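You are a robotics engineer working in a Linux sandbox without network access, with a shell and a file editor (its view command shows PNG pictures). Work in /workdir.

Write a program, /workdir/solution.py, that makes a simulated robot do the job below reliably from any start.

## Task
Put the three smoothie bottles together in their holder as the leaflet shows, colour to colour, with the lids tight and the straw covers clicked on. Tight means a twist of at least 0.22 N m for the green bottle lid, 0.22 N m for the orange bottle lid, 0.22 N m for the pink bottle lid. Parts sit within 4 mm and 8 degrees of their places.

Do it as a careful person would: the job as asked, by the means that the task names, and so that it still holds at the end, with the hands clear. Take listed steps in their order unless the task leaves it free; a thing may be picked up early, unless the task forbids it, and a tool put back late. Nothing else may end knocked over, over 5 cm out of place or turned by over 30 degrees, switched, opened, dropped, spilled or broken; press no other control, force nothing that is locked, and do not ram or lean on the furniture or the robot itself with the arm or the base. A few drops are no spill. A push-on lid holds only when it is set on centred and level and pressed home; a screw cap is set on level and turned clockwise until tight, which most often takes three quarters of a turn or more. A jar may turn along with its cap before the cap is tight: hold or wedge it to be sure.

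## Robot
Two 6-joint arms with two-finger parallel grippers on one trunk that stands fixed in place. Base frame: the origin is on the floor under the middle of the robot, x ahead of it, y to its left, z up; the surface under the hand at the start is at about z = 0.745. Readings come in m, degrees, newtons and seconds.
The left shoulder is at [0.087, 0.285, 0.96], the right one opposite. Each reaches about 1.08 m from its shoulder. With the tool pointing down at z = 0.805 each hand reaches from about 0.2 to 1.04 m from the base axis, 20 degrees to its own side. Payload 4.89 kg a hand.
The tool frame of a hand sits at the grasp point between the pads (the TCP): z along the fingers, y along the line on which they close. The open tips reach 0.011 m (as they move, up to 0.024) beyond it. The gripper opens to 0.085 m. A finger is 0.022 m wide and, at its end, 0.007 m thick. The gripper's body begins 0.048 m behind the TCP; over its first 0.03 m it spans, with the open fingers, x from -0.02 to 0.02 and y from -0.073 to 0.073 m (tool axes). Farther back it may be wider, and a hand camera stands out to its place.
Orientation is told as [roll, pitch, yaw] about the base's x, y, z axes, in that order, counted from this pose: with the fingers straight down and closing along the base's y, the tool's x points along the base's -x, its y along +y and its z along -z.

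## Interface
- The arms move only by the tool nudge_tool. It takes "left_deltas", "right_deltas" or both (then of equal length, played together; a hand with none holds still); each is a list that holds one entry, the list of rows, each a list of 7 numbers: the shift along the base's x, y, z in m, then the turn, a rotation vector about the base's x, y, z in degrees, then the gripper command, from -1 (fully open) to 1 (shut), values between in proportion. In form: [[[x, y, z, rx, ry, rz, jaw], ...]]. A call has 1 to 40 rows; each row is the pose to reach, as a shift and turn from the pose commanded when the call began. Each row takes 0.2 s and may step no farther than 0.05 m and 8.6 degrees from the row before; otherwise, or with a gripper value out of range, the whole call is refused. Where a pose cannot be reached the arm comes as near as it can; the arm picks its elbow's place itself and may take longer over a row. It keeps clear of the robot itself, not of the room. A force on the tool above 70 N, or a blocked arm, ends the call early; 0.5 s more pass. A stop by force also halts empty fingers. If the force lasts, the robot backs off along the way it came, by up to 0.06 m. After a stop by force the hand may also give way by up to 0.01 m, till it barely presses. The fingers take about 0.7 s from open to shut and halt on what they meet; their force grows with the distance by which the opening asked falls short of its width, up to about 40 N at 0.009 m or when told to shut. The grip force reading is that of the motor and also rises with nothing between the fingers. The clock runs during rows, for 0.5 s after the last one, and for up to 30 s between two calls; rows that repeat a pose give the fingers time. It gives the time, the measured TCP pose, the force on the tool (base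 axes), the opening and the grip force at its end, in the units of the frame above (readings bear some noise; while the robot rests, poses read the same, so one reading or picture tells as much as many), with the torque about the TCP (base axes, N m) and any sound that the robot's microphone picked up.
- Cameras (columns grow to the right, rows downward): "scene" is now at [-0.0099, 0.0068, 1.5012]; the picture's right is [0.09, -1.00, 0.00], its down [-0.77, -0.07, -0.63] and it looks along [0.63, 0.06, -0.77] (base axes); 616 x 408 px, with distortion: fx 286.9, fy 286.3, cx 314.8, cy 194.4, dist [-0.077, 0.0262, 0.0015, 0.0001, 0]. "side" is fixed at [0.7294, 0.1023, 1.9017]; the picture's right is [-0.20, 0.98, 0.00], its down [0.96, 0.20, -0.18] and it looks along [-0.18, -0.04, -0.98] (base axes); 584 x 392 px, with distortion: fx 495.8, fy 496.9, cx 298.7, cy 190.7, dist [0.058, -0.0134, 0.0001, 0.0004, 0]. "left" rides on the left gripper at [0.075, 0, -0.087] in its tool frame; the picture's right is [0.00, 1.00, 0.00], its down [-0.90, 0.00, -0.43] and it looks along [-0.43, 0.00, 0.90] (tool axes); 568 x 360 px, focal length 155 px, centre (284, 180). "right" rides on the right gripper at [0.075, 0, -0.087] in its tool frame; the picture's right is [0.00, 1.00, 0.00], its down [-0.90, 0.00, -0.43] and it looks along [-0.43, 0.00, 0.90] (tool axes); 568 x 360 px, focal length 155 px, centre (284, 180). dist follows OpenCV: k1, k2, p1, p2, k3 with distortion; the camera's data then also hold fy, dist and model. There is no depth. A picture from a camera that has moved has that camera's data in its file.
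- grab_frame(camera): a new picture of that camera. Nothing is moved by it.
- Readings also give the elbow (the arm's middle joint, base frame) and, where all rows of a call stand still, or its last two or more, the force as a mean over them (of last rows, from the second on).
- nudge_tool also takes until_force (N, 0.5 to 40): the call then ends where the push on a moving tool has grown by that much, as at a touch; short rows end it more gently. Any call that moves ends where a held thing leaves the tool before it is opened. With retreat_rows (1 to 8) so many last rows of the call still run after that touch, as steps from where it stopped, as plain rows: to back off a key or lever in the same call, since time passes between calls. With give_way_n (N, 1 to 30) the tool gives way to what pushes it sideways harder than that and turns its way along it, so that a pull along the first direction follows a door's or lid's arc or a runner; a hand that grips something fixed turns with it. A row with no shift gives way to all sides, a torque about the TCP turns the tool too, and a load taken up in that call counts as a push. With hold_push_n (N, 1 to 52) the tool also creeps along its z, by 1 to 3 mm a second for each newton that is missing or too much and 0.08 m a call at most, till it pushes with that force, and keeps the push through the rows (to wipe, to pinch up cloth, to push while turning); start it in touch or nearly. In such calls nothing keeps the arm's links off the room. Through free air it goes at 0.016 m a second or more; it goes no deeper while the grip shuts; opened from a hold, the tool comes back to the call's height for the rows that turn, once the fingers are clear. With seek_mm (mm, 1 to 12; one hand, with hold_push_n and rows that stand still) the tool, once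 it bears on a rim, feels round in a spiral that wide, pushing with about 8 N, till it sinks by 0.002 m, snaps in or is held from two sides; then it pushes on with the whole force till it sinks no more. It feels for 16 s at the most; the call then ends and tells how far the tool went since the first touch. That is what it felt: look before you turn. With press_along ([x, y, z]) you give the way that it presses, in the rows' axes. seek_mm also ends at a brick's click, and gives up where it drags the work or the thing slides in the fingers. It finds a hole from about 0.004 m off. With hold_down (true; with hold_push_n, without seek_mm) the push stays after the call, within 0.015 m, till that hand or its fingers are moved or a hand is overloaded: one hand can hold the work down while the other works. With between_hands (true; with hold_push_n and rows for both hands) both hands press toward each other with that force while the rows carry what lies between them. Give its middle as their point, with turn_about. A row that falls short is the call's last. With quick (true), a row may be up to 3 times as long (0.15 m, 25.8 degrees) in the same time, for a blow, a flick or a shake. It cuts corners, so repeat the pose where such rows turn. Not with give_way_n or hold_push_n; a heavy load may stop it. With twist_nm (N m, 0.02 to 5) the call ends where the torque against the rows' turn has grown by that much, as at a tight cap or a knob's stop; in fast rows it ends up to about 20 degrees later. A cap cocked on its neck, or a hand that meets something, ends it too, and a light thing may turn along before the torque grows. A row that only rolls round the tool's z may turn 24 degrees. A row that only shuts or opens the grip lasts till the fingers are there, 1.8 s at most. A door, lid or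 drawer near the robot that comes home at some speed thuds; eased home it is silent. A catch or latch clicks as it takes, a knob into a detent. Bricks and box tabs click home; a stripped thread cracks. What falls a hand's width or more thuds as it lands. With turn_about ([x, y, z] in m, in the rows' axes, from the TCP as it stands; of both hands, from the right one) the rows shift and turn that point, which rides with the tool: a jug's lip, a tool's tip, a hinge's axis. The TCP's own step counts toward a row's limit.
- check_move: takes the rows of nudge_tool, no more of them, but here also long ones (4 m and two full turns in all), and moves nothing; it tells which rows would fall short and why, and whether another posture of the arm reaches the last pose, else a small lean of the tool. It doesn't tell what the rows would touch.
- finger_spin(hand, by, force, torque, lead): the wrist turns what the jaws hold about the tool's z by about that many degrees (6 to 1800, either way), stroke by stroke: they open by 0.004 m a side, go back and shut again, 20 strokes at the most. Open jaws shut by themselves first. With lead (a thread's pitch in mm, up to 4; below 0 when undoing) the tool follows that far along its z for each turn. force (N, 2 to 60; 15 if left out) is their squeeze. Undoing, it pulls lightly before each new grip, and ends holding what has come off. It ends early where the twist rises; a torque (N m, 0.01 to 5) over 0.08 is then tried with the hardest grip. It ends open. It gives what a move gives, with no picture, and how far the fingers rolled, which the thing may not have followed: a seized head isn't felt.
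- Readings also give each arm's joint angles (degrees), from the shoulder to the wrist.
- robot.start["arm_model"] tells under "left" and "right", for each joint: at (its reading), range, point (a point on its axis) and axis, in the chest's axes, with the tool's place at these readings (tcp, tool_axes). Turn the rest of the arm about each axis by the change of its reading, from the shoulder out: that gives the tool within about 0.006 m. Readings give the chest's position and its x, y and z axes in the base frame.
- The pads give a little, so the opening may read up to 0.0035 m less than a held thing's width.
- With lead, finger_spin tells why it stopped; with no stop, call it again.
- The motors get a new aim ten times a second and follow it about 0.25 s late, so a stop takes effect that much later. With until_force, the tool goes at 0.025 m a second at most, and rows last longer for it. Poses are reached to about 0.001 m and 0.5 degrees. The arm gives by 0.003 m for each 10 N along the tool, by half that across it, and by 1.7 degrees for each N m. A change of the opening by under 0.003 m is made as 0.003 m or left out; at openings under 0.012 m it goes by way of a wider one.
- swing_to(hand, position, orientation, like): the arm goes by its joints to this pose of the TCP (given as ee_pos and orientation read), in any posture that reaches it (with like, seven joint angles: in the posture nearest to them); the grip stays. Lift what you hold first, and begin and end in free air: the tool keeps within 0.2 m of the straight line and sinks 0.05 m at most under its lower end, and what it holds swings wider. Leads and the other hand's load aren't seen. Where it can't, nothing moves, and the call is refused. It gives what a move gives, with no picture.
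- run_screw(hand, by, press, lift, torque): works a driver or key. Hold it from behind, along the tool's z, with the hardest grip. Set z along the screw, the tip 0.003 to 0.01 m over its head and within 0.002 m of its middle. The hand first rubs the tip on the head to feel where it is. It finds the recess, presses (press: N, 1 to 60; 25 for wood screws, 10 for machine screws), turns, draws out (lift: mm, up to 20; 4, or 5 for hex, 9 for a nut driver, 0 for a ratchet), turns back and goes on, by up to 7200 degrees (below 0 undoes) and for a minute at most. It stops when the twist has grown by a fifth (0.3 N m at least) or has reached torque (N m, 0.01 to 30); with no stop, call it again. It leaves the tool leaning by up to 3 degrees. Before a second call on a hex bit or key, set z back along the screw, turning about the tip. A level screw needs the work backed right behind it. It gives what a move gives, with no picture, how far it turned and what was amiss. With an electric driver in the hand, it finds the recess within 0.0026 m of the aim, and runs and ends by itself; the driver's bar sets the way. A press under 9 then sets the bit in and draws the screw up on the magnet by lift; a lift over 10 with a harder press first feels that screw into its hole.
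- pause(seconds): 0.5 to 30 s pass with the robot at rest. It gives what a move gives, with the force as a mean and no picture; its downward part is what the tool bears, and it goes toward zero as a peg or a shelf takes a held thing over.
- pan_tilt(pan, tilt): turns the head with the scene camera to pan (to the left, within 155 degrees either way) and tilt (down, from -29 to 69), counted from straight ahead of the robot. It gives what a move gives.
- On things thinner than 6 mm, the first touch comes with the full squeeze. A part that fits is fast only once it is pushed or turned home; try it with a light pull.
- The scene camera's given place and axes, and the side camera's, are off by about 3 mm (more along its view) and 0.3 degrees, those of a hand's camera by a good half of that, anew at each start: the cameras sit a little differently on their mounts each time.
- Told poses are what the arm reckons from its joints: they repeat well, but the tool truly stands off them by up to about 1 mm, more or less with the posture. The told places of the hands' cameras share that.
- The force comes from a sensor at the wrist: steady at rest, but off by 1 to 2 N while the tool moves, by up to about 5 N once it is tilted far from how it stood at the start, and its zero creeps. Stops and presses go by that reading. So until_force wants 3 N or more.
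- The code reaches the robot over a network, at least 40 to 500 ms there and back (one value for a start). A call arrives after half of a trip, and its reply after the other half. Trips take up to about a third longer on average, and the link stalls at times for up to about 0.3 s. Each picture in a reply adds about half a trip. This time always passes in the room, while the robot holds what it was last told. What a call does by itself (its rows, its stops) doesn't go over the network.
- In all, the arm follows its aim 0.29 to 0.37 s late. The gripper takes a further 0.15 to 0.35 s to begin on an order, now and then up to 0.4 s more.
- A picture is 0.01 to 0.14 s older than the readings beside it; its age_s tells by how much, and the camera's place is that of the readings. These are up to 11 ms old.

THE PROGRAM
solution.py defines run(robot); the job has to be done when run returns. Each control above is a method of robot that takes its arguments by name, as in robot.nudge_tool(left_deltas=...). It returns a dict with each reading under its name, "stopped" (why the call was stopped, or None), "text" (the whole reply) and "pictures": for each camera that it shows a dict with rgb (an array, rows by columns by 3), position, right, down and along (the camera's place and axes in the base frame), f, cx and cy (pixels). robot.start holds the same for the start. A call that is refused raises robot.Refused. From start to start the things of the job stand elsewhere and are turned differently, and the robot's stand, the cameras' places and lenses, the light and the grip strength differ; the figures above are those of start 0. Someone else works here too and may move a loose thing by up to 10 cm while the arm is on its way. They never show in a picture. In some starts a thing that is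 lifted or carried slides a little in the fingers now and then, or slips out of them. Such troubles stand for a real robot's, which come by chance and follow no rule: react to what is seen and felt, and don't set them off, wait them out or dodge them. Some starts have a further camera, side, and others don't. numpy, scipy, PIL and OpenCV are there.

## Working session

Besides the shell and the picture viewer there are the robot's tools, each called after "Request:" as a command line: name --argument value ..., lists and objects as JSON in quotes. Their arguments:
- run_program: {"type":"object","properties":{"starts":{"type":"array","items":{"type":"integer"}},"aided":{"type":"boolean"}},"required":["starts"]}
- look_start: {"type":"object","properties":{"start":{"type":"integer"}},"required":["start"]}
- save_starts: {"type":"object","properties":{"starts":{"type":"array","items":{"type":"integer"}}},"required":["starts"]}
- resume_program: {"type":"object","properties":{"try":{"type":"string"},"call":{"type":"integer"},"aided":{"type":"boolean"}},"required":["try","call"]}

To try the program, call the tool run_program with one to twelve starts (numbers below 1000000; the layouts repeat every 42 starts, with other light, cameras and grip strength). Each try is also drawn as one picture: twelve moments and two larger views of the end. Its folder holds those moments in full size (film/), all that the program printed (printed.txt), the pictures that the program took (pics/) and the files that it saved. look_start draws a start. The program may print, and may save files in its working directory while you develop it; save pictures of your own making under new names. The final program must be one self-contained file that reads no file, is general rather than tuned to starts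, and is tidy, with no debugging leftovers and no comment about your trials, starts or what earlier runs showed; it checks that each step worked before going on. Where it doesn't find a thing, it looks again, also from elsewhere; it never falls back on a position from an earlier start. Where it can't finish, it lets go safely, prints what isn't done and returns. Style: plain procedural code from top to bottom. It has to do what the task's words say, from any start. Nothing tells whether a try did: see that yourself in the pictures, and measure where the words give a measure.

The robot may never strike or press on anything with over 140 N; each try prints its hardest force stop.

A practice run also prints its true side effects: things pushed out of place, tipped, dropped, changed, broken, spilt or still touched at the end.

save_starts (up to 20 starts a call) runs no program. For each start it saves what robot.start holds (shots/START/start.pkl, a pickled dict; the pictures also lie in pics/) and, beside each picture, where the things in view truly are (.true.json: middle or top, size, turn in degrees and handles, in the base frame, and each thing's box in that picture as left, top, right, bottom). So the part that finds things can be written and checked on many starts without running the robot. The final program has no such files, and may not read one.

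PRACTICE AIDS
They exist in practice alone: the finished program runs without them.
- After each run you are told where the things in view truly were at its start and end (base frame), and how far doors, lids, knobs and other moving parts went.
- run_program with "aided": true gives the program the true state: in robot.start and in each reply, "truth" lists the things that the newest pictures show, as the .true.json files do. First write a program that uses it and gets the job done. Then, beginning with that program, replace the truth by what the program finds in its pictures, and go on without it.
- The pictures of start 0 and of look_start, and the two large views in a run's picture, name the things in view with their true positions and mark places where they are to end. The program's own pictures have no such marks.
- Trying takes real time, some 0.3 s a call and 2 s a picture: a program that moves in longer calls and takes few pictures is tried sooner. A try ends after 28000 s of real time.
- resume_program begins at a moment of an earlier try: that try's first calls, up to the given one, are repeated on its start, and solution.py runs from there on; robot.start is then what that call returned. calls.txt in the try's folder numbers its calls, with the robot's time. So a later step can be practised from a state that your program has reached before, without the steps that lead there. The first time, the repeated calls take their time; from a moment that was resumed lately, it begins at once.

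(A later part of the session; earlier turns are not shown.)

```bash
cd /workdir && cat src/b_arm.py && cat src/d_look.py
```

```text
# ---------------------------------------------------------------- the arms and the room round them

def tip_reach(opening):
    """How far the finger tips stand beyond the TCP."""
    return np.sqrt(0.057 ** 2 - (opening / 2 - 0.004) ** 2) - 0.033


def block(xs, ys, zs, radius):
    return np.array([(x, y, z, radius) for x in xs for y in ys for z in zs])


def chain(a, b, count, radius):
    """Spheres from a to b; both may hold many points."""
    s = np.linspace(0, 1, count)[:, None]
    middles = np.asarray(a)[..., None, :] * (1 - s) + np.asarray(b)[..., None, :] * s
    return np.concatenate([middles, np.full(middles.shape[:-1] + (1,), radius)], -1)


def hand_spheres(opening):
    """The gripper with its camera as spheres (x, y, z, radius) in the tool frame."""
    h, tip = opening / 2, tip_reach(opening)
    finger = [block((-0.011, 0, 0.011), (h, h + 0.007), (tip, tip - 0.007), 0),
              block((-0.011, 0, 0.011), (h, h + 0.012), tip - np.array([0.015, 0.025, 0.036]), 0)]
    for x in (-0.006, 0.006):
        finger.append(chain((x, h + 0.018, tip - 0.050), (x, 0.056, tip - 0.100), 5, 0.013))
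        finger.append(chain((x, h + 0.011, tip - 0.050), (x, 0.020, -0.085), 4, 0.011))
    finger = np.concatenate(finger)
    return np.concatenate([
        finger, finger * (1, -1, 1, 1),
        block((-0.010, 0.010), (-0.014, 0, 0.014), (-0.059,), 0.011),
        chain((0, 0, -0.105), (0, 0, -0.205), 6, 0.040),
        block((0.055, 0.070, 0.084), (-0.012, 0.012), (-0.087, -0.108), 0.015),
        block((-0.043,), (-0.012, 0.012), (-0.085, -0.100, -0.116), 0.015)])


def wrist_axes(hand, p, z):
    """The wrist's middle, the arm's forward and sideways directions, and the wrist link's."""
    wrist = p - TOOL_LENGTH * z
    d = wrist - PIVOT[hand]
    span = np.maximum(np.hypot(d[..., 0], d[..., 1]), WRIST_OFFSET)
    a = np.arctan2(d[..., 1], d[..., 0]) + SIDE[hand] * np.arcsin(WRIST_OFFSET / span)
    ahead = np.stack([np.cos(a), np.sin(a), 0 * a], -1)
    across = np.cross(UP, ahead)
    return wrist, ahead, across, unit(np.cross(z, across))


def wrist_roll(hand, p, R):
    """The last joint's angle, counted clockwise as seen from behind the tool."""
    link = wrist_axes(hand, p, R[..., 2])[3]
    return np.degrees(np.arctan2((link * R[..., 1]).sum(-1), -(link * R[..., 0]).sum(-1)))


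def rolled_frame(hand, p, z, roll):
    """The tool's axes for a given direction of the fingers and angle of the last joint."""
    link = wrist_axes(hand, p, z)[3]
    a = np.radians(roll)[..., None]
    x = -(link * np.cos(a) + np.cross(z, link) * np.sin(a))
    return np.stack([x, np.cross(z, x), z], -1)


def arm_spheres(hand, p, R):
    """For each tool pose: wrist and forearm as spheres, the rest of the arm, and whether it gets there easily."""
    wrist, ahead, across, link = wrist_axes(hand, p, R[..., 2])
    knuckle = wrist - WRIST_LINK * link
    d = knuckle - PIVOT[hand]
    out, rise = (d * ahead).sum(-1), d[..., 2]
    cosine = (out ** 2 + rise ** 2 - UPPER_ARM ** 2 - FOREARM ** 2) / (2 * UPPER_ARM * FOREARM)
    bend = np.arccos(np.clip(cosine, -1, 1))
    lean = np.arctan2(out, rise) - np.arctan2(FOREARM * np.sin(bend), UPPER_ARM + FOREARM * np.cos(bend))
    elbow = PIVOT[hand] + UPPER_ARM * (np.sin(lean)[..., None] * ahead + np.cos(lean)[..., None] * UP)
    pivot, outward = PIVOT[hand] + 0 * elbow, SIDE[hand] * across
    flex = np.degrees(lean + bend + np.arctan2(link[..., 2], (link * ahead).sum(-1)))
    easy = ((bend > np.radians(20)) & (bend < np.radians(157)) & (flex > -20) & (flex < 250)
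            & (out > 0.07) & (np.abs((R[..., 2] * across).sum(-1)) < 0.9)
            & (np.abs(wrist_roll(hand, p, R)) < 171))
    lower = [chain(wrist, wrist - 0.02 * R[..., 2], 2, 0.055),
             chain(wrist, knuckle - 0.02 * link, 4, 0.055),
             chain(knuckle, knuckle + 0.147 * outward, 4, 0.055),
             chain(knuckle + 0.127 * outward, elbow, 7, 0.058)]
    upper = [chain(pivot - 0.16 * UP, pivot + 0.02 * UP, 5, 0.065),
             chain(pivot, pivot - 0.16 * outward, 4, 0.062),
             chain(pivot - 0.138 * outward, elbow - 0.138 * outward, 11, 0.058)]
    return np.concatenate(lower, -2), np.concatenate(upper, -2), easy


def sphere_gap(a, b):
    between = np.linalg.norm(a[..., None, :3] - b[..., None, :, :3], axis=-1)
    return (between - a[..., None, 3] - b[..., None, :, 3]).min()


def robot_gap(hand, gripper, lower, upper):
    """How much farther than it has to a moving arm stays from its own shoulder and from the other arm."""
    other = other_hand(hand)
    q, Q = state.aim[other]
    idle = np.concatenate([*arm_spheres(other, q, Q)[:2], chain(q, q - 0.2 * Q[:, 2], 4, 0.1)])
    gap = 0.05
    for spheres, others in ((gripper, upper), (np.concatenate([gripper, lower], 1), idle)):
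        if sphere_gap(spheres[:, ::8], others) < 0.25:
            gap = min(gap, sphere_gap(spheres, others) - state.caution)
    return gap


def clearance(hand, path, opening, load=None, skip=()):
    """The least gap between the room and the arm with its load, along a path of tool poses."""
    p, R = path
    lower, upper, easy = arm_spheres(hand, p, R)
    if not easy.all():
        return -1.0
    own = hand_spheres(opening)
    if load is not None:
        points = surface_points(load) @ load.R.T + load.p
        own = np.concatenate([own, np.column_stack([points, np.zeros(len(points))])])
    placed = np.dstack([own[:, :3] @ R.swapaxes(1, 2) + p[:, None], np.tile(own[:, 3], (len(p), 1))])
    spheres = np.concatenate([placed, lower], 1).reshape(-1, 4)
    middles, radii = spheres[:, :3], spheres[:, 3]
    gap = min(0.05, (middles[:, 2] - radii).min() - TABLE_Z)
    for t in state.things:
        if gap < -0.002:
            return gap
        if any(t is other for other in skip):
            continue
        extent = np.abs(t.R) @ (np.abs(t.boxes[:, :3]) + t.boxes[:, 3:6]).max(0) + gap
        near = middles[:, 2] - radii < t.p[2] + extent[2]
        for axis in (0, 1):
            near &= np.abs(middles[:, axis] - t.p[axis]) - radii < extent[axis]
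        if near.any():
            gap = min(gap, (distance_to(t, middles[near]) - radii[near]).min())
    return min(gap, robot_gap(hand, placed[:, own[:, 3] > 0.012], lower, upper))


def single(p, R):
    return p[None], R[None]


def stretch(hand, start, end, step=0.04):
    """Tool poses along a straight line, in steps that one row may take; the start is left out."""
    (p0, R0), (p1, R1) = start, end
    roll0, roll1 = wrist_roll(hand, p0, R0), wrist_roll(hand, p1, R1)
    count = max(1, int(np.ceil(np.linalg.norm(p1 - p0) / step)))
    while True:
        s = np.linspace(0, 1, count + 1)[:, None]
        p = p0 + s * (p1 - p0)
        R = rolled_frame(hand, p, unit(R0[:, 2] + s * (R1[:, 2] - R0[:, 2])), roll0 + s[:, 0] * (roll1 - roll0))
        widest = np.linalg.norm(turn_vector(R[1:] @ R[:-1].swapaxes(1, 2)), axis=1).max()
        if widest <= 8.0 or count > 200:
            return p[1:], R[1:]
        count = max(count + 1, int(count * widest / 8.0))


def through(hand, poses, step=0.04):
    """The path through several poses, dwelling on each so that no corner is cut."""
    ps, Rs = [], []
    for start, end in zip(poses, poses[1:]):
        if np.linalg.norm(end[0] - start[0]) > 1e-6 or not np.allclose(end[1], start[1]):
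            p, R = stretch(hand, start, end, step)
            ps += [p, p[-1:]]
            Rs += [R, R[-1:]]
    return (np.concatenate(ps), np.concatenate(Rs)) if ps else single(*poses[-1])


def route(hand, start, end, opening, load=None, skip=()):
    """Poses that lead from start to end clear of everything: straight, or else up and over."""
    ends = [clearance(hand, single(*pose), opening, load, skip) for pose in (start, end)]
    if ends[1] < 0:
        return None

    def clear(a, b, wanted):
        return clearance(hand, stretch(hand, a, b, 0.015), opening, load, skip) >= wanted

    wanted = 0.018 if load is None else 0.04 if load.kind == "bottle" else 0.028
    if np.linalg.norm(end[0] - start[0]) < 0.25 and clear(start, end, 0.018):
        return [start, end]
    middle = np.array([0.45, (start[0][1] + end[0][1]) / 2, 0])
    inward = unit((PIVOT[hand] - start[0]) * (1, 1, 0))
    for way_up, detour in product((UP, UP + 0.7 * inward), (False, True)):
        for z in np.arange(min(start[0][2], end[0][2]), 1.19, 0.025):
            above = [(p + max(z - p[2], 0) * way, R) for (p, R), way in ((start, way_up), (end, UP))]
            if detour:
                roll = (wrist_roll(hand, *start) + wrist_roll(hand, *end)) / 2
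                above.insert(1, (at_height(middle, z), rolled_frame(hand, middle, -UP, roll)))
            if (all(clear(a, b, wanted) for a, b in zip(above, above[1:]))
                    and (ends[0] < 0 or clear(start, above[0], min(ends[0], 0.006) - 0.003))
                    and clear(above[-1], end, min(ends[1], 0.006) - 0.003)):
                return [start, *above, end]
    return None


# ---------------------------------------------------------------- moving

def other_hand(hand):
    return HANDS[1 - HANDS.index(hand)]


def reading(hand, name):
    return state.reply[f"{hand}_{name}"]


def tool_pose(hand):
    R = Rotation.from_euler("xyz", reading(hand, "orientation"), degrees=True).as_matrix()
    return np.array(reading(hand, "ee_pos")), R @ TOOL_DOWN


def send(hand, rows, **options):
    """One call of nudge_tool; rows hold the shift and the turn. Tells whether it was stopped."""
    jaw = float(np.clip(1 - 2 * state.jaw[hand] / FULL_OPEN, -1, 1))
    rows = [[*map(float, row), jaw] for row in rows]
    try:
        state.reply = state.robot.nudge_tool(**{f"{hand}_deltas": [rows]}, **options)
    except state.robot.Refused as refusal:
        raise Setback(f"a move was refused: {refusal}")
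    state.clicked |= any(line.startswith("heard") and ("snap" in line or "click" in line)
                         for line in state.reply["text"].splitlines())
    return bool(state.reply["stopped"])


def back_out(hand, p, R):
    """If the arm would not take one of these poses, go some way back from there and be more careful."""
    short = re.search(r"out of reach.*?row (\d+)", state.reply["text"])
    if short:
        q, Q = tool_pose(hand)
        send(hand, np.column_stack([p - q, turn_vector(R @ Q.T)])[:int(short[1])][::-1][:8])
        state.caution = min(state.caution + 0.01, 0.05)
    state.aim[hand] = tool_pose(hand)


def follow(hand, path, **options):
    """Run along a path of tool poses. Tells whether the arm was stopped on the way."""
    p, R = path
    while len(p):
        p0, R0 = state.aim[hand]
        turns = turn_vector(R @ R0.T)
        steps = np.linalg.norm(np.diff(turns, axis=0), axis=1)
        count = min(40, 1 + int(np.argmax(np.append(steps > 8.5, True))))
        stopped = send(hand, np.column_stack([p - p0, turns])[:count], **options)
        q, Q = tool_pose(hand)
        miss, twist = q - p[count - 1], turn_vector(Q @ R[count - 1].T)
        if stopped:
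            state.aim[hand] = q, Q
            return True
        if np.linalg.norm(miss) > 0.004 or np.linalg.norm(twist) > 3:
            back_out(hand, np.concatenate([[p0], p]), np.concatenate([[R0], R]))
            raise Setback(f"the {hand} arm fell short of a pose")
        state.aim[hand] = p[count - 1] + 0.3 * miss, turn(twist, 0.3) @ R[count - 1]
        p, R = p[count:], R[count:]
    return False


def go_straight(hand, p, R=None, step=0.04, **options):
    end = p, state.aim[hand][1] if R is None else R
    return follow(hand, through(hand, [state.aim[hand], end], step), **options)


def way_to(hand, p, R):
    load = state.load[hand]
    return route(hand, state.aim[hand], (p, R), load.width if load else state.jaw[hand], load)


def travel(hand, p, R):
    """Go to a pose through free air, with whatever the hand holds."""
    poses = way_to(hand, p, R)
    if poses is None:
        raise Setback(f"the {hand} arm has no free way")
    if follow(hand, through(hand, poses)):
        state.lost = True
        raise Setback(f"the {hand} arm was stopped on its way")


def rise(hand, height, way=UP):
    """Go straight up. This also takes out any strain that a touch has left in the arm."""
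    steps = np.linspace(0, height, int(height / 0.04) + 2)[1:]
    stopped = send(hand, [(*(step * way), 0, 0, 0) for step in (*steps, height)])
    state.aim[hand] = tool_pose(hand)
    if stopped:
        raise Setback(f"the {hand} hand was stopped while it rose")


def set_jaws(hand, opening):
    state.jaw[hand] = opening
    send(hand, [np.zeros(6)])


def park(hand):
    """Take an arm out of the other's way."""
    spot = np.array([0.42, SIDE[hand] * 0.52, 1.10])
    if np.linalg.norm(state.aim[hand][0] - spot) > 0.02:
        roll = np.clip(wrist_roll(hand, *state.aim[hand]), -90, 90)
        travel(hand, spot, rolled_frame(hand, spot, -UP, roll))


def wake(robot):
    state.robot, state.reply = robot, robot.start
    state.aim = {hand: tool_pose(hand) for hand in HANDS}
    state.jaw = {hand: FULL_OPEN for hand in HANDS}
    state.load = {hand: None for hand in HANDS}
    state.camera_shift = {hand: np.zeros(3) for hand in HANDS}
    state.table = (0.4, -0.6), (0.9, 0.6)
    state.wood = {hand: np.array([0.35, 0.45]) for hand in HANDS}
    state.things, state.doubted, state.searches, state.strictness = [], [], 0, 1.0
    state.lost = state.clicked = False
    state.caution = 0.025
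# ---------------------------------------------------------------- looking round

# The share of its outlines that a thing has to show, to count as seen.
SHOWING = {"bottle": 0.22, "strainer": 0.33, "lid": 0.50, "straw": 0.25, "cover": 0.40,
           "holder": 0.20, "pocket": 0.30, "neck": 0.35, "flange": 0.45, "straw end": 0.45}
# The face that a seated part shows from above.
FACE = {"bottle": "neck", "strainer": "flange", "lid": "lid", "straw": "straw end", "cover": "cover"}


def take_view(hand):
    picture = state.robot.grab_frame(camera=hand)["pictures"][hand]
    return make_view(hand, picture, tool_pose(hand), reading(hand, "opening"))


def plainness(fit):
    """Above 1 if a fit counts as seen. Less is asked of it after each setback."""
    against_lid = fit.kind == "cover" and fit.p[2] > TABLE_Z + SEAT["lid"]
    return fit.share / (SHOWING[fit.kind] * state.strictness * (0.7 if against_lid else 1))


def loose(kind=None, colour=None):
    """The known parts that are not yet fitted."""
    return [t for t in state.things if t.kind in HEIGHT and not t.home and kind in (None, t.kind)
            and (colour is None or t.colour in (None, colour))]


def fitted(kind, colour):
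    return any(t.kind == kind and t.home == colour for t in state.things)


def seated(kind, colour):
    """A part, or one of its faces, as it sits when it is home."""
    place = state.holder.p + state.holder.R @ POCKETS[colour]
    return thing(kind, at_height(place, TABLE_Z + SEAT[kind]), state.holder.R, colour if kind in PAINTED else None)


def top_face(colour):
    return next((FACE[kind] for kind in ("lid", "strainer", "bottle") if fitted(kind, colour)), "pocket")


def forget(t):
    state.things = [other for other in state.things if other is not t]


def overlaps(t, others):
    points = 0.7 * surface_points(t) @ t.R.T + t.p
    return any(distance_to(other, points).min() < -0.0045 for other in others if other.kind != "board")


def believed(fit):
    """A fitted pose, put straight and on the table where it nearly is so."""
    if tilt(fit) < (3 if fit.kind == "straw" else 8):
        fit = moved(fit, fit.p, frame(UP, fit.R[:, 1]))
    resting = rested(fit)
    return resting if -0.006 < resting.p[2] - fit.p[2] < 0.008 else fit


def look_from_above(hand, p, yaw):
    """A view from high up, in a list that is empty if the arm can't get there."""
    pose = at_height(p, TABLE_Z + 0.355), tool_down(yaw)
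    if not way_to(hand, *pose):
        return []
    travel(hand, *pose)
    return [take_view(hand)]


def overview(yaw, shift):
    """Views of the whole table from both hands."""
    views = []
    for hand in HANDS:
        park(other_hand(hand))
        for x, y in ((0, 0.40), (0.17, 0.40), (0.17, 0.12), (0, 0.12)):
            p = state.board.p + (x - 0.045, SIDE[hand] * (y + shift), 0)
            views += look_from_above(hand, np.minimum(p, (0.75, 1, 1)), yaw)
    return views


def find_holder():
    """Find the holder, and with it the table and the board that it stands on."""
    state.things = [thing("robot", (0, 0, 0))]
    park("right")
    guess = thing("holder", (0.55, 0, TABLE_Z + SEAT["holder"]), colour=("pocket",) * 3)
    views = []
    for x, y in ((0.62, 0.10), (0.48, 0.0), (0.70, 0.25), (0.55, -0.15)):
        views += look_from_above("left", (x, y), 0)
        holder = find_holder_near(guess, views, 0.25, 12)
        if plainness(holder) > 2:
            break
    else:
        raise Setback("the holder is not to be seen")
    x, y = holder.p[:2]
    state.holder = holder
    state.board = thing("board", (x + 0.045, y, TABLE_Z + 0.006))
    state.table = (x - 0.17, y - 0.78), (x + 0.62, y + 0.78)
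    state.things += [holder, state.board, thing("wall", (x, y - 0.88, 1)),
                     thing("wall", (x + 0.70, y, 1), turn(UP, 90))]


def find_furniture(views):
    """Find the leaflet and the stand with its straws, both behind the holder."""
    behind = at_height(state.holder.p, TABLE_Z)
    state.leaflet = find_flat(thing("leaflet", behind + (0.35, 0, 0.1325)), views, (0.08, 0.2, 0), 10, 0.02)
    stand = thing("stand", behind + (0.145, 0, 0.0345))
    stand = find_flat(stand, best_views(stand.p, views, 4), (0.04, 0.04, 0), 2, 0.004)
    state.stand = stand
    state.things += [state.leaflet, stand]
    state.things += [thing("straw", stand.p + stand.R @ place) for place in STRAW_PLACES]


def missing():
    """The parts whose places are not known, each as kind and colour."""
    wanted = [(kind, colour if kind in PAINTED else None) for kind in HEIGHT for colour in COLOURS]
    for t in state.things + list(state.load.values()):
        if t and (t.kind, t.colour) in wanted:
            wanted.remove((t.kind, t.colour))
    return wanted


def find_parts(views, wanted, doubted=()):
    """Add the wanted parts that the views show, the plainest first, but none at a doubted place."""
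    fits = [believed(fit) for kind, colour in dict.fromkeys(wanted) if kind != "straw" for fit in candidates(kind, colour, views)]
    for fit in sorted(fits, key=plainness, reverse=True):
        if ((fit.kind, fit.colour) in wanted and plainness(fit) > 0.95 and not overlaps(fit, state.things)
                and not any(t.kind == fit.kind and np.linalg.norm(t.p - fit.p) < 0.02 for t in doubted)):
            note("found", fit.kind, fit.colour, fit.p.round(3), round(tilt(fit)), round(fit.share, 2))
            state.things.append(fit)
            wanted.remove((fit.kind, fit.colour))


def keep_track(views, parts):
    """Correct the poses of parts that these views show, and find those that have been moved."""
    gone = []
    for t in parts:
        near = [view for view in best_views(t.p, views, 4) if in_sight(t, t.p, view.p)]
        if t.kind != "straw" and len(near) >= 3:
            fit = believed(refine(t, [*unhidden(t, near)], 0.004, 6, 8))
            if plainness(fit) > 0.95:
                t.p, t.R = fit.p, fit.R
            elif plainness(fit) < 0.5:
                note("gone", t.kind, t.colour, t.p.round(3), round(fit.share, 2))
                forget(t)
                gone.append((t.kind, t.colour))
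    find_parts(views, gone)


def follow_holder(views, widely):
    """Find the holder anew and take all that is fitted along with it. Tells whether it was seen."""
    holder = state.holder
    holder.colour = tuple(map(top_face, COLOURS))
    fit = refine(holder, views, (0.004, 0.004, 0), (0, 0, 2))
    if widely and plainness(fit) < 1.5:
        fit = max(fit, find_holder_near(holder, views, 0.12, 40), key=plainness)
    note("holder", ((fit.p - holder.p) * 1000).round(1), round(heading(fit.R[:, 0]), 1), round(fit.share, 2))
    if plainness(fit) < 1:
        return False
    holder.p, holder.R = fit.p, fit.R
    for t in state.things:
        if t.home:
            t.p, t.R = seated(t.kind, t.home).p, holder.R
    return True


def in_sight(t, point, camera):
    ray = chain(point, camera, 30, 0)[3:, :3]
    return all(distance_to(other, ray).min() > 0.002 for other in state.things
               if other is not t and other.kind != "straw")


def view_pose(hand, t, point, azimuth):
    """The nearest free pose from which the camera sees a point from about this side."""
    lowest = TABLE_Z + (0.17 if loose("bottle") else 0)
    for slope in (0.55, 0.25):
        for height in (0.16, 0.20, 0.24, 0.29, 0.35):
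            for side in azimuth + np.array([0, -20, 20]):
                camera, R = point + height * (UP + slope * level(side)), tool_down(side + 180)
                p = camera - R @ CAMERA
                if p[2] > lowest and clearance(hand, single(p, R), FULL_OPEN) >= 0.02 and in_sight(t, point, camera):
                    return p, R
    return None


def views_round(hand, t):
    """Close views of a part from all round, or none if the hand can't see it from two sides."""
    point = t.p + t.R[:, 2] * (0.07 if t.kind == "straw" and tilt(t) < 45 else 0)
    first = heading(t.R[:, 2]) if tilt(t) > 45 else 45
    poses = [pose for pose in (view_pose(hand, t, point, first + a) for a in (0, 90, 180, 270)) if pose]
    poses.sort(key=lambda pose: wrist_roll(hand, *pose), reverse=bool(wrist_roll(hand, *state.aim[hand]) > 0))
    views = []
    for pose in poses if len(poses) >= 2 else ():
        if way_to(hand, *pose):
            travel(hand, *pose)
            views.append(take_view(hand))
    return views if len(views) >= 2 else []


def study(hand, t):
    """Measure a loose part from all round, and its neighbours with it. Tells whether this hand could."""
    views = views_round(hand, t)
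    if not views:
        return False
    if t.kind == "straw":
        seen = refine(t, views, (0.004, 0.004, 0.002), 1.5)
    else:
        seen = find_near(t.kind, t.colour, t.p + MARK[t.kind] * t.R[:, 2], [*unhidden(t, views)], 0.006, [t])
    fit = believed(seen)
    note("studied", t.kind, t.colour, hand, len(views), fit.p.round(4), round(tilt(fit)), round(fit.share, 2), "dz", round((seen.p[2] - fit.p[2]) * 1000, 1))
    others = [other for other in loose() if other is not t and np.linalg.norm(other.p - t.p) < 0.25]
    if plainness(fit) < 0.9:
        forget(t)
        state.doubted.append(t)
        keep_track(views, others)
        find_parts(views, [(t.kind, t.colour)], [t])
        raise Setback(f"the {t.kind} is not where it was")
    if t.kind != "straw" and len(views) == 4 and tilt(fit) < 1:
        state.camera_shift[hand][2] += 0.6 * (seen.p[2] - fit.p[2])  # a standing part shows the camera's true height
    t.p, t.R = fit.p, fit.R
    keep_track(views, others)
    return True


def overhead_pose(hand, point, R):
    """The lowest free pose with the camera straight over a point."""
    load = state.load[hand]
    for height in np.arange(0.13, 0.38, 0.01):
        p = point + height * UP - R @ CAMERA
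        if clearance(hand, single(p, R), load.width if load else FULL_OPEN, load) >= 0.03:
            return p, R
    raise Setback(f"the {hand} hand can't look from above")


def calibrate(hand):
    """Find where the hand's camera truly sits, from two opposite views of the holder's middle pocket."""
    park(other_hand(hand))
    seen = []
    for yaw in (-90, 90):
        travel(hand, *overhead_pose(hand, state.holder.p + 0.12 * UP, tool_down(yaw)))
        view = take_view(hand)
        if not follow_holder([view], True):
            raise Setback("the holder is not to be seen")
        seen.append(refine(seated("pocket", COLOURS[1]), [view], (0.002, 0.002, 0), (0, 0, 1)).p)
    shift = view.tool[1].T @ (seen[0] - seen[1]) / 2
    if np.linalg.norm(shift) > 0.007:
        raise Setback("the holder did not keep still")
    state.camera_shift[hand] += shift
    note('calibrated', hand, (shift * 1000).round(1), np.mean(seen, 0).round(4))
```

```bash
cd /workdir && sed -n 1,340p src/e_work.py
```

```text
# ---------------------------------------------------------------- planning grasps

# Where a part is gripped: the point on its axis, and how far the finger tips go beyond that point.
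GRIP = {"bottle": (0.012, 0.010), "strainer": (0.011, 0.006), "lid": (-0.005, 0.006),
        "straw": (0.064, 0.006), "cover": (0.002, 0.005)}
SLIM = {"bottle": (0.054, 0.008, 0.044), "strainer": (-0.009, 0.006, 0.034)}  # the same and the width, for neck and basket
LYING = {"bottle": 90, "strainer": 79, "lid": 90, "straw": 90, "cover": 90}  # the lean of a part on its side
ROOM = 0.0025  # the least gap between the hand and anything else


def grasp_at(t, point, beyond, z, y, width):
    """A tool pose with the finger tips so far beyond a point, and the part in the tool's axes."""
    R = frame(z, y)
    p = point + (beyond - tip_reach(width)) * z
    load = moved(t, R.T @ (t.p - p), R.T @ t.R)
    load.width = width
    return Record(p=p, R=R, load=load, narrowest=width, worth=0)


def side_grasps(t, pitches, shifts=(0,), slim=False):
    """Grasps across a part's axis, with the fingers pitched from that axis and shifted along it."""
    axis = t.R[:, 2]
    if t.kind == "bottle" and not slim:
        closings = [y for y in t.R.T[:2] if abs(y[2]) < 0.4]
    elif abs(axis[2]) > 0.99:
        closings = [unit(np.cross(axis, level(a))) for a in range(0, 180, 15)]
    else:
        swings = (0, -30, 30, -60, 60, 90) if abs(axis[2]) > 0.8 else (0, -15, 15, -30, 30)
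        closings = [turn(axis, a) @ unit(np.cross(UP, axis)) for a in swings]
    slim |= t.kind == "strainer" and tilt(t) > 115
    along, beyond, width = SLIM[t.kind] if slim else (*GRIP[t.kind], WIDTH[t.kind])
    for y, pitch, shift in product(closings, np.radians(pitches), shifts):
        upper = np.cross(y, axis) * (1 if np.cross(y, axis)[2] >= 0 else -1)
        z = -axis * np.cos(pitch) - upper * np.sin(pitch)
        for side in (1, -1) if z[2] < -0.45 else ():
            yield grasp_at(t, t.p + (along + shift) * axis, beyond, z, side * y, width)


def end_grasps(t):
    """Grasps of a short part that lies: on its two ends or askew, and off its middle if need be."""
    if t.kind == "straw" or abs(t.R[2, 2]) > 0.4:
        return
    for skew, lean, offset, beyond, side in product(
            (0, 20, -20, 40, -40, 60, -60), (0, 20, -20, 40, -40), (0, 0.005, -0.005), (0.004, -0.002), (1, -1)):
        y = turn(UP, skew) @ t.R[:, 2]
        width = np.abs(level(skew)[:2]) @ (HEIGHT[t.kind], WIDTH[t.kind])
        point = t.p + offset * np.cross(UP, y)
        grasp = grasp_at(t, point, beyond, -turn(y, lean) @ frame(y, UP)[:, 1], side * y, width)
        grasp.narrowest = min(HEIGHT[t.kind], WIDTH[t.kind])
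        grasp.worth = 0.5 * beyond - 0.3 * abs(offset) - 1e-4 * abs(skew)
        yield grasp


def leaning(load, tool, lean):
    """The nearest turn of a held part at which its axis leans so much."""
    R = tool @ load.R
    now = angle_between(R[:, 2], UP)
    side = R[:, 2] if now < 165 else -tool[:, 2]
    return turn(unit(np.cross(UP, side)), lean - now) @ R


def can_rest(grasp, lean):
    """Whether the hand stays clear of a surface on which it sets its load down with this lean."""
    load = grasp.load
    R = leaning(load, grasp.R, lean)
    up = (R @ load.R.T)[2]
    spheres = hand_spheres(load.width)
    lowest = ((spheres[:, :3] - load.p) @ up - spheres[:, 3]).min()
    return up[2] < -0.3 and lowest > (surface_points(load) @ R[2]).min() + ROOM


def rightings(t):
    """The leans to which a part may be turned next on its way to standing, each with the grasps for that."""
    lean = tilt(t)
    pitches = range(-60, 61, 15) if lean < 45 else lean - np.array([30, 38, 45, 52, 60])
    grasps = [*side_grasps(t, pitches, (0.004 if t.kind == "lid" else 0,))]
    goals = (0,) if lean < 115 else (30, LYING[t.kind])
    return [(goal, [grasp for grasp in grasps if can_rest(grasp, goal)]) for goal in goals]


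def way_out(R):
    """The steepest way on which open fingers leave what is between them."""
    return unit(UP - R[2, 1] * R[:, 1])


def with_room(hand, t, grasps):
    """Those of the grasps that the hand has room for, each with its opening and its worth."""
    for grasp in grasps:
        p, R, width = grasp.p, grasp.R, grasp.load.width
        shut = clearance(hand, single(p, R), width, skip=[t])
        for spare in (0.016, 0.008) if shut >= ROOM else ():
            way_in = stretch(hand, (p + 0.07 * way_out(R), R), (p, R), 0.01)
            gap = min(shut, clearance(hand, way_in, width + spare, skip=[t]))
            if gap >= ROOM and clearance(hand, way_in, width + spare) > 0.002:
                slant = angle_between(R[:, 2], -UP) + angle_between(grasp.load.R[:, 2], -UP)
                roll = abs(wrist_roll(hand, p, R) - wrist_roll(hand, *state.aim[hand]))
                grasp.opening = width + spare
                grasp.hover = p + (0.05 if t.kind == "bottle" else 0.035) * way_out(R)
                grasp.worth += min(gap, 0.008) + 0.3 * spare - 0.01 * abs(R[2, 1]) - 5e-5 * slant - 1e-5 * roll
                yield grasp
                break


def best_grasps(hand, t, grasps):
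    """The few best grasps that the hand can get to."""
    ranked = sorted(with_room(hand, t, grasps), key=lambda grasp: -grasp.worth)
    return (grasp for grasp in ranked[:8] if route(hand, state.aim[hand], (grasp.hover, grasp.R), grasp.opening))


def holding_pose(load, p, R):
    """The tool's pose that brings what it holds to this pose."""
    tool = R @ load.R.T
    return p - tool @ load.p, tool


def free_spots(hand, t):
    """Level places for a part within a hand's reach, with room round them, the handiest first."""
    board = state.board
    points = corners(np.arange(-0.08, 0.15, 0.02), np.arange(-0.52, 0.53, 0.02), (0,))
    edge = np.abs((np.abs(points[:, :2]) - board.boxes[0, 3:5]).max(1))
    points = points[edge > WIDTH[t.kind] / 2 + 0.015] + board.p + 0.03 * UP
    down = rolled_frame(hand, points, np.tile(-UP, (len(points), 1)), np.zeros(len(points)))
    points = points[arm_spheres(hand, points + 0.15 * UP, down)[2]]
    others = [other for other in state.things if other is not board and other is not t]
    room = np.min([distance_to(other, points) for other in others], 0) - WIDTH[t.kind] / 2
    room = np.minimum(room, distance_to(state.holder, points) - 0.05)
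    worth = np.minimum(room, 0.07) - 0.15 * np.linalg.norm((points - t.p)[:, :2], axis=1)
    spots = []
    for i in np.argsort(-worth):
        if room[i] > 0.025 and len(spots) < 8 and all(np.linalg.norm(points[i] - spot) > 0.05 for spot in spots):
            spots.append(points[i])
    return spots


def leads_on(hand, t, placed):
    """Whether the hand would have room to go on with a part, if it were placed so."""
    things = state.things
    state.things = [other for other in things if other is not t] + [placed]
    grasps = side_grasps(placed, (0,)) if tilt(placed) < 45 else rightings(placed)[-1][1]
    possible = any(grasp.worth > 0.002 for grasp in with_room(hand, placed, grasps))
    state.things = things
    return possible


def room_to_rest(hand, t, load, p, R):
    """Whether the hand can come down to a pose with its load, open there and leave."""
    wide = load.width + 0.016
    way_down = stretch(hand, (p + 0.10 * way_out(R), R), (p + 0.013 * UP, R), 0.02)
    return (clearance(hand, single(p, R), load.width, skip=[t]) > ROOM
            and clearance(hand, way_down, wide, skip=[t]) > 0.015
            and clearance(hand, single(p + 0.02 * UP, R), wide, load, [t]) > 0.015)


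def resting_pose(hand, t, load, start, lean):
    """A tool pose that sets a load down with this lean, where the work on it can go on."""
    R = leaning(load, start[1], lean)
    for spot in free_spots(hand, t):
        if abs(lean - tilt(t)) < 20 < lean and np.linalg.norm((spot - t.p)[:2]) < 0.06:
            continue
        places = [rested(moved(load, spot, turn(UP, yaw) @ R)) for yaw in range(0, 360, 20)]
        poses = [holding_pose(load, placed.p, placed.R) for placed in places]
        poses.sort(key=lambda pose: angle_between(pose[1][:, 2], start[1][:, 2]) + 0.3 * abs(wrist_roll(hand, *pose)))
        for p, tool in islice((pose for pose in poses if room_to_rest(hand, t, load, *pose)), 4):
            if (leads_on(hand, t, moved(load, p + tool @ load.p, tool @ load.R))
                    and route(hand, start, (p + lift_for(t) * UP, tool), load.width, load, [t])):
                return p, tool
    return None


def plan_shift(hand, t):
    """A grasp and a resting pose that stand a part up, or else bring it to where that can be done."""
    options = rightings(t)
    if tilt(t) > 45:
        lean = LYING[t.kind] if tilt(t) < 115 else tilt(t)
        shifts = {"bottle": (0, -0.03, -0.055), "cover": (0, 0.01, -0.01)}.get(t.kind, (0,))
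        pitches = tilt(t) + np.array([-20, 0, 20, 40, -40])
        last_resort = side_grasps(t, pitches, slim=True) if t.kind == "bottle" else end_grasps(t)
        options += [(lean, side_grasps(t, pitches, shifts)), (lean, last_resort)]
    for lean, grasps in options:
        for grasp in best_grasps(hand, t, grasps):
            rest = resting_pose(hand, t, grasp.load, (grasp.p + lift_for(t) * UP, grasp.R), lean)
            if rest:
                return grasp, rest
    return None


def seat_turn(hand, load, colour):
    """The best turn at which the hand can bring its load to its seat."""
    seat = seated(load.kind, colour)
    stack = [t for t in state.things if np.linalg.norm((t.p - seat.p)[:2]) < 0.02 and t is not state.holder]
    found = []
    for yaw in (90, -90, 0, 180) if load.kind == "bottle" else range(0, 360, 15):
        R = turn(UP, yaw) @ seat.R
        p, tool = holding_pose(load, seat.p, R)
        gap = clearance(hand, single(p, tool), load.width + 0.014, skip=stack)
        high = p + (HEIGHT[load.kind] + 0.03) * UP
        if gap > ROOM and clearance(hand, single(high - tool[:, 0] * CAMERA[0], tool), 0.03, skip=stack) > ROOM:
            roll = wrist_roll(hand, p, tool)
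            awkward = abs(roll + 135) if load.kind == "lid" else 0.1 * abs(roll - wrist_roll(hand, *state.aim[hand]))
            found.append((min(gap, 0.015) - 0.0001 * awkward - 0.004 * max(tool[0, 0], 0), R))
    return max(found, key=lambda item: item[0])[1] if found else None


def plan_fit(hand, t, colour):
    """A grasp from above with which a standing part can be fitted."""
    grasps = best_grasps(hand, t, side_grasps(t, (0,))) if tilt(t) < 8 else ()
    return next((grasp for grasp in grasps if seat_turn(hand, grasp.load, colour) is not None), None)


def hemmed_in(t):
    """Whether the parts that are fitted before it will leave no room to take this one."""
    things = state.things
    earlier = KINDS[:KINDS.index(t.kind)]
    stacks = [seated(kind, colour) for kind in (*earlier, t.kind) for colour in COLOURS]
    for stack in stacks:
        stack.boxes = stack.boxes + (0, 0, 0, 0.006, 0.006, 0.006, 0)
    state.things = [other for other in things if other.kind not in earlier] + stacks
    free = any(plan_shift(hand, t) for hand in HANDS)
    state.things = things
    return not free


# ---------------------------------------------------------------- taking and setting down

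def feel_down(hand, depth, slow=(), up=UP):
    """Go down until something is touched, slowly over the given stretches. Tells whether it was."""
    p, R = state.aim[hand]
    steps = [0.0]
    while steps[-1] < depth:
        near = any(low - 0.004 <= steps[-1] <= high for low, high in slow)
        steps.append(min(depth, steps[-1] + (0.002 if near else 0.005)))
    return follow(hand, (p - np.outer(steps[1:], up), np.array([R] * (len(steps) - 1))), until_force=4)


def held_thing(hand):
    p, R = tool_pose(hand)
    load = state.load[hand]
    return moved(load, p + R @ load.p, R @ load.R)


def seen_in_hand(hand, view):
    """The held part as the view shows it, in the tool's axes."""
    t = held_thing(hand)
    p, R = view.tool
    fit = refine(t, [view], (0.003, 0, 0), (0, 4, 0), axes=frame(t.p - view.p, R[:, 1]))
    return moved(fit, R.T @ (fit.p - p), R.T @ fit.R)


def gripping(hand, width):
    return abs(reading(hand, "opening") - width + 0.001) < 0.0035


def check_grip(hand):
    load = state.load[hand]
    if not gripping(hand, load.width):
        raise Setback(f"the {load.kind} has slipped")


def check_load(hand, view):
    """Make sure that the held part sits in the fingers as it did when it was gripped."""
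    check_grip(hand)
    if state.load[hand].kind == "straw":
        return
    then, now = state.first_seen, seen_in_hand(hand, view)
    slide = np.linalg.norm(now.p - then.p + MARK[now.kind] * (now.R[:, 2] - then.R[:, 2]))
    swing = angle_between(now.R[:, 2], then.R[:, 2])
    note("in hand", now.kind, round(slide * 1000, 1), round(swing, 1), round(now.share, 2))
    if max(slide / 0.0025, swing / 10) * state.strictness ** 2 > (1.5 if now.kind == "cover" else 1):
        raise Setback(f"the {now.kind} has slid in the fingers")


def grip(hand, t, grasp):
    """Close the fingers on a part, after a last look whether it is still there."""
    way_down = stretch(hand, (grasp.hover + 0.1 * UP, grasp.R), (grasp.hover, grasp.R), 0.01)
    roomy = clearance(hand, way_down, FULL_OPEN) > 0.008 and way_to(hand, grasp.hover, grasp.R)
    state.jaw[hand] = FULL_OPEN if roomy else grasp.opening
    travel(hand, grasp.hover, grasp.R)
    fit = refine(t, [take_view(hand)], (0.003, 0.003, 0), 0, 8)
    note("before grasp", t.kind, (fit.p - t.p).round(4) * 1000, round(fit.share, 2), "lean", round(angle_between(grasp.R[:, 2], -UP)), grasp.opening)
    if plainness(fit) < 0.5 or np.linalg.norm(fit.p - t.p) * state.strictness > 0.007:
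        raise Setback(f"the {t.kind} has moved")
    set_jaws(hand, grasp.opening)
    touched = feel_down(hand, np.linalg.norm(grasp.hover - grasp.p), up=way_out(grasp.R))
    if touched and tool_pose(hand)[0][2] > grasp.p[2] + 0.002:
        raise Setback(f"the fingers met something on their way to the {t.kind}")
    set_jaws(hand, 0)
    note("gripped", t.kind, reading(hand, "opening"), reading(hand, "grasp_force"), reading(hand, "ft_force"))
    width = np.clip(reading(hand, "opening") + 0.001, grasp.narrowest, grasp.load.width)
    if not gripping(hand, width):
        set_jaws(hand, grasp.opening)
        raise Setback(f"the fingers did not get the {t.kind}")
    p, R = tool_pose(hand)
    offset = R.T @ (t.p - p)
    offset[1] = grasp.load.p[1]
    slant = turn((0, 1, 0), turn_vector(R.T @ grasp.R)[1])
    state.load[hand] = moved(grasp.load, offset, slant @ grasp.load.R)
    state.load[hand].width, state.taken_from = width, (p, R)
    forget(t)


def lift_for(t):
    """How far a part is lifted to be clear of where it rests."""
    return {"straw": 0.07, "bottle": 0.045}.get(t.kind, 0.025)


def take(hand, t, grasp):
    """Grip a part and lift it clear."""
    grip(hand, t, grasp)
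    state.first_seen = seen_in_hand(hand, take_view(hand))
    rise(hand, lift_for(t))
    check_grip(hand)


def let_go(hand):
    """Open the fingers and draw them up, clear of the part. Gives the part as it was left."""
    t = held_thing(hand)
    state.load[hand] = None
    state.things.append(t)
    set_jaws(hand, t.width + 0.014)
    p, R = state.aim[hand]
    rise(hand, max(highest_z(t) + 0.04 - p[2], 0.03), way_out(R))
    set_jaws(hand, FULL_OPEN)
    return t


def set_down(hand, p, R):
    """Bring the held part to a resting pose, feel for the table and leave it there."""
    travel(hand, p + lift_for(state.load[hand]) * UP, R)
    for _ in range(2):
        over = tool_pose(hand)[0][2] - p[2]
        if over > 0.006:
            feel_down(hand, over + 0.012, ((over - 0.01, 1),))
    if not holding(hand):
        raise Setback(f"the {state.load[hand].kind} has slipped")
    note("set down", round((tool_pose(hand)[0][2] - p[2]) * 1000, 1))
    t = let_go(hand)
    t.p = rested(t).p


def holding(hand):
```

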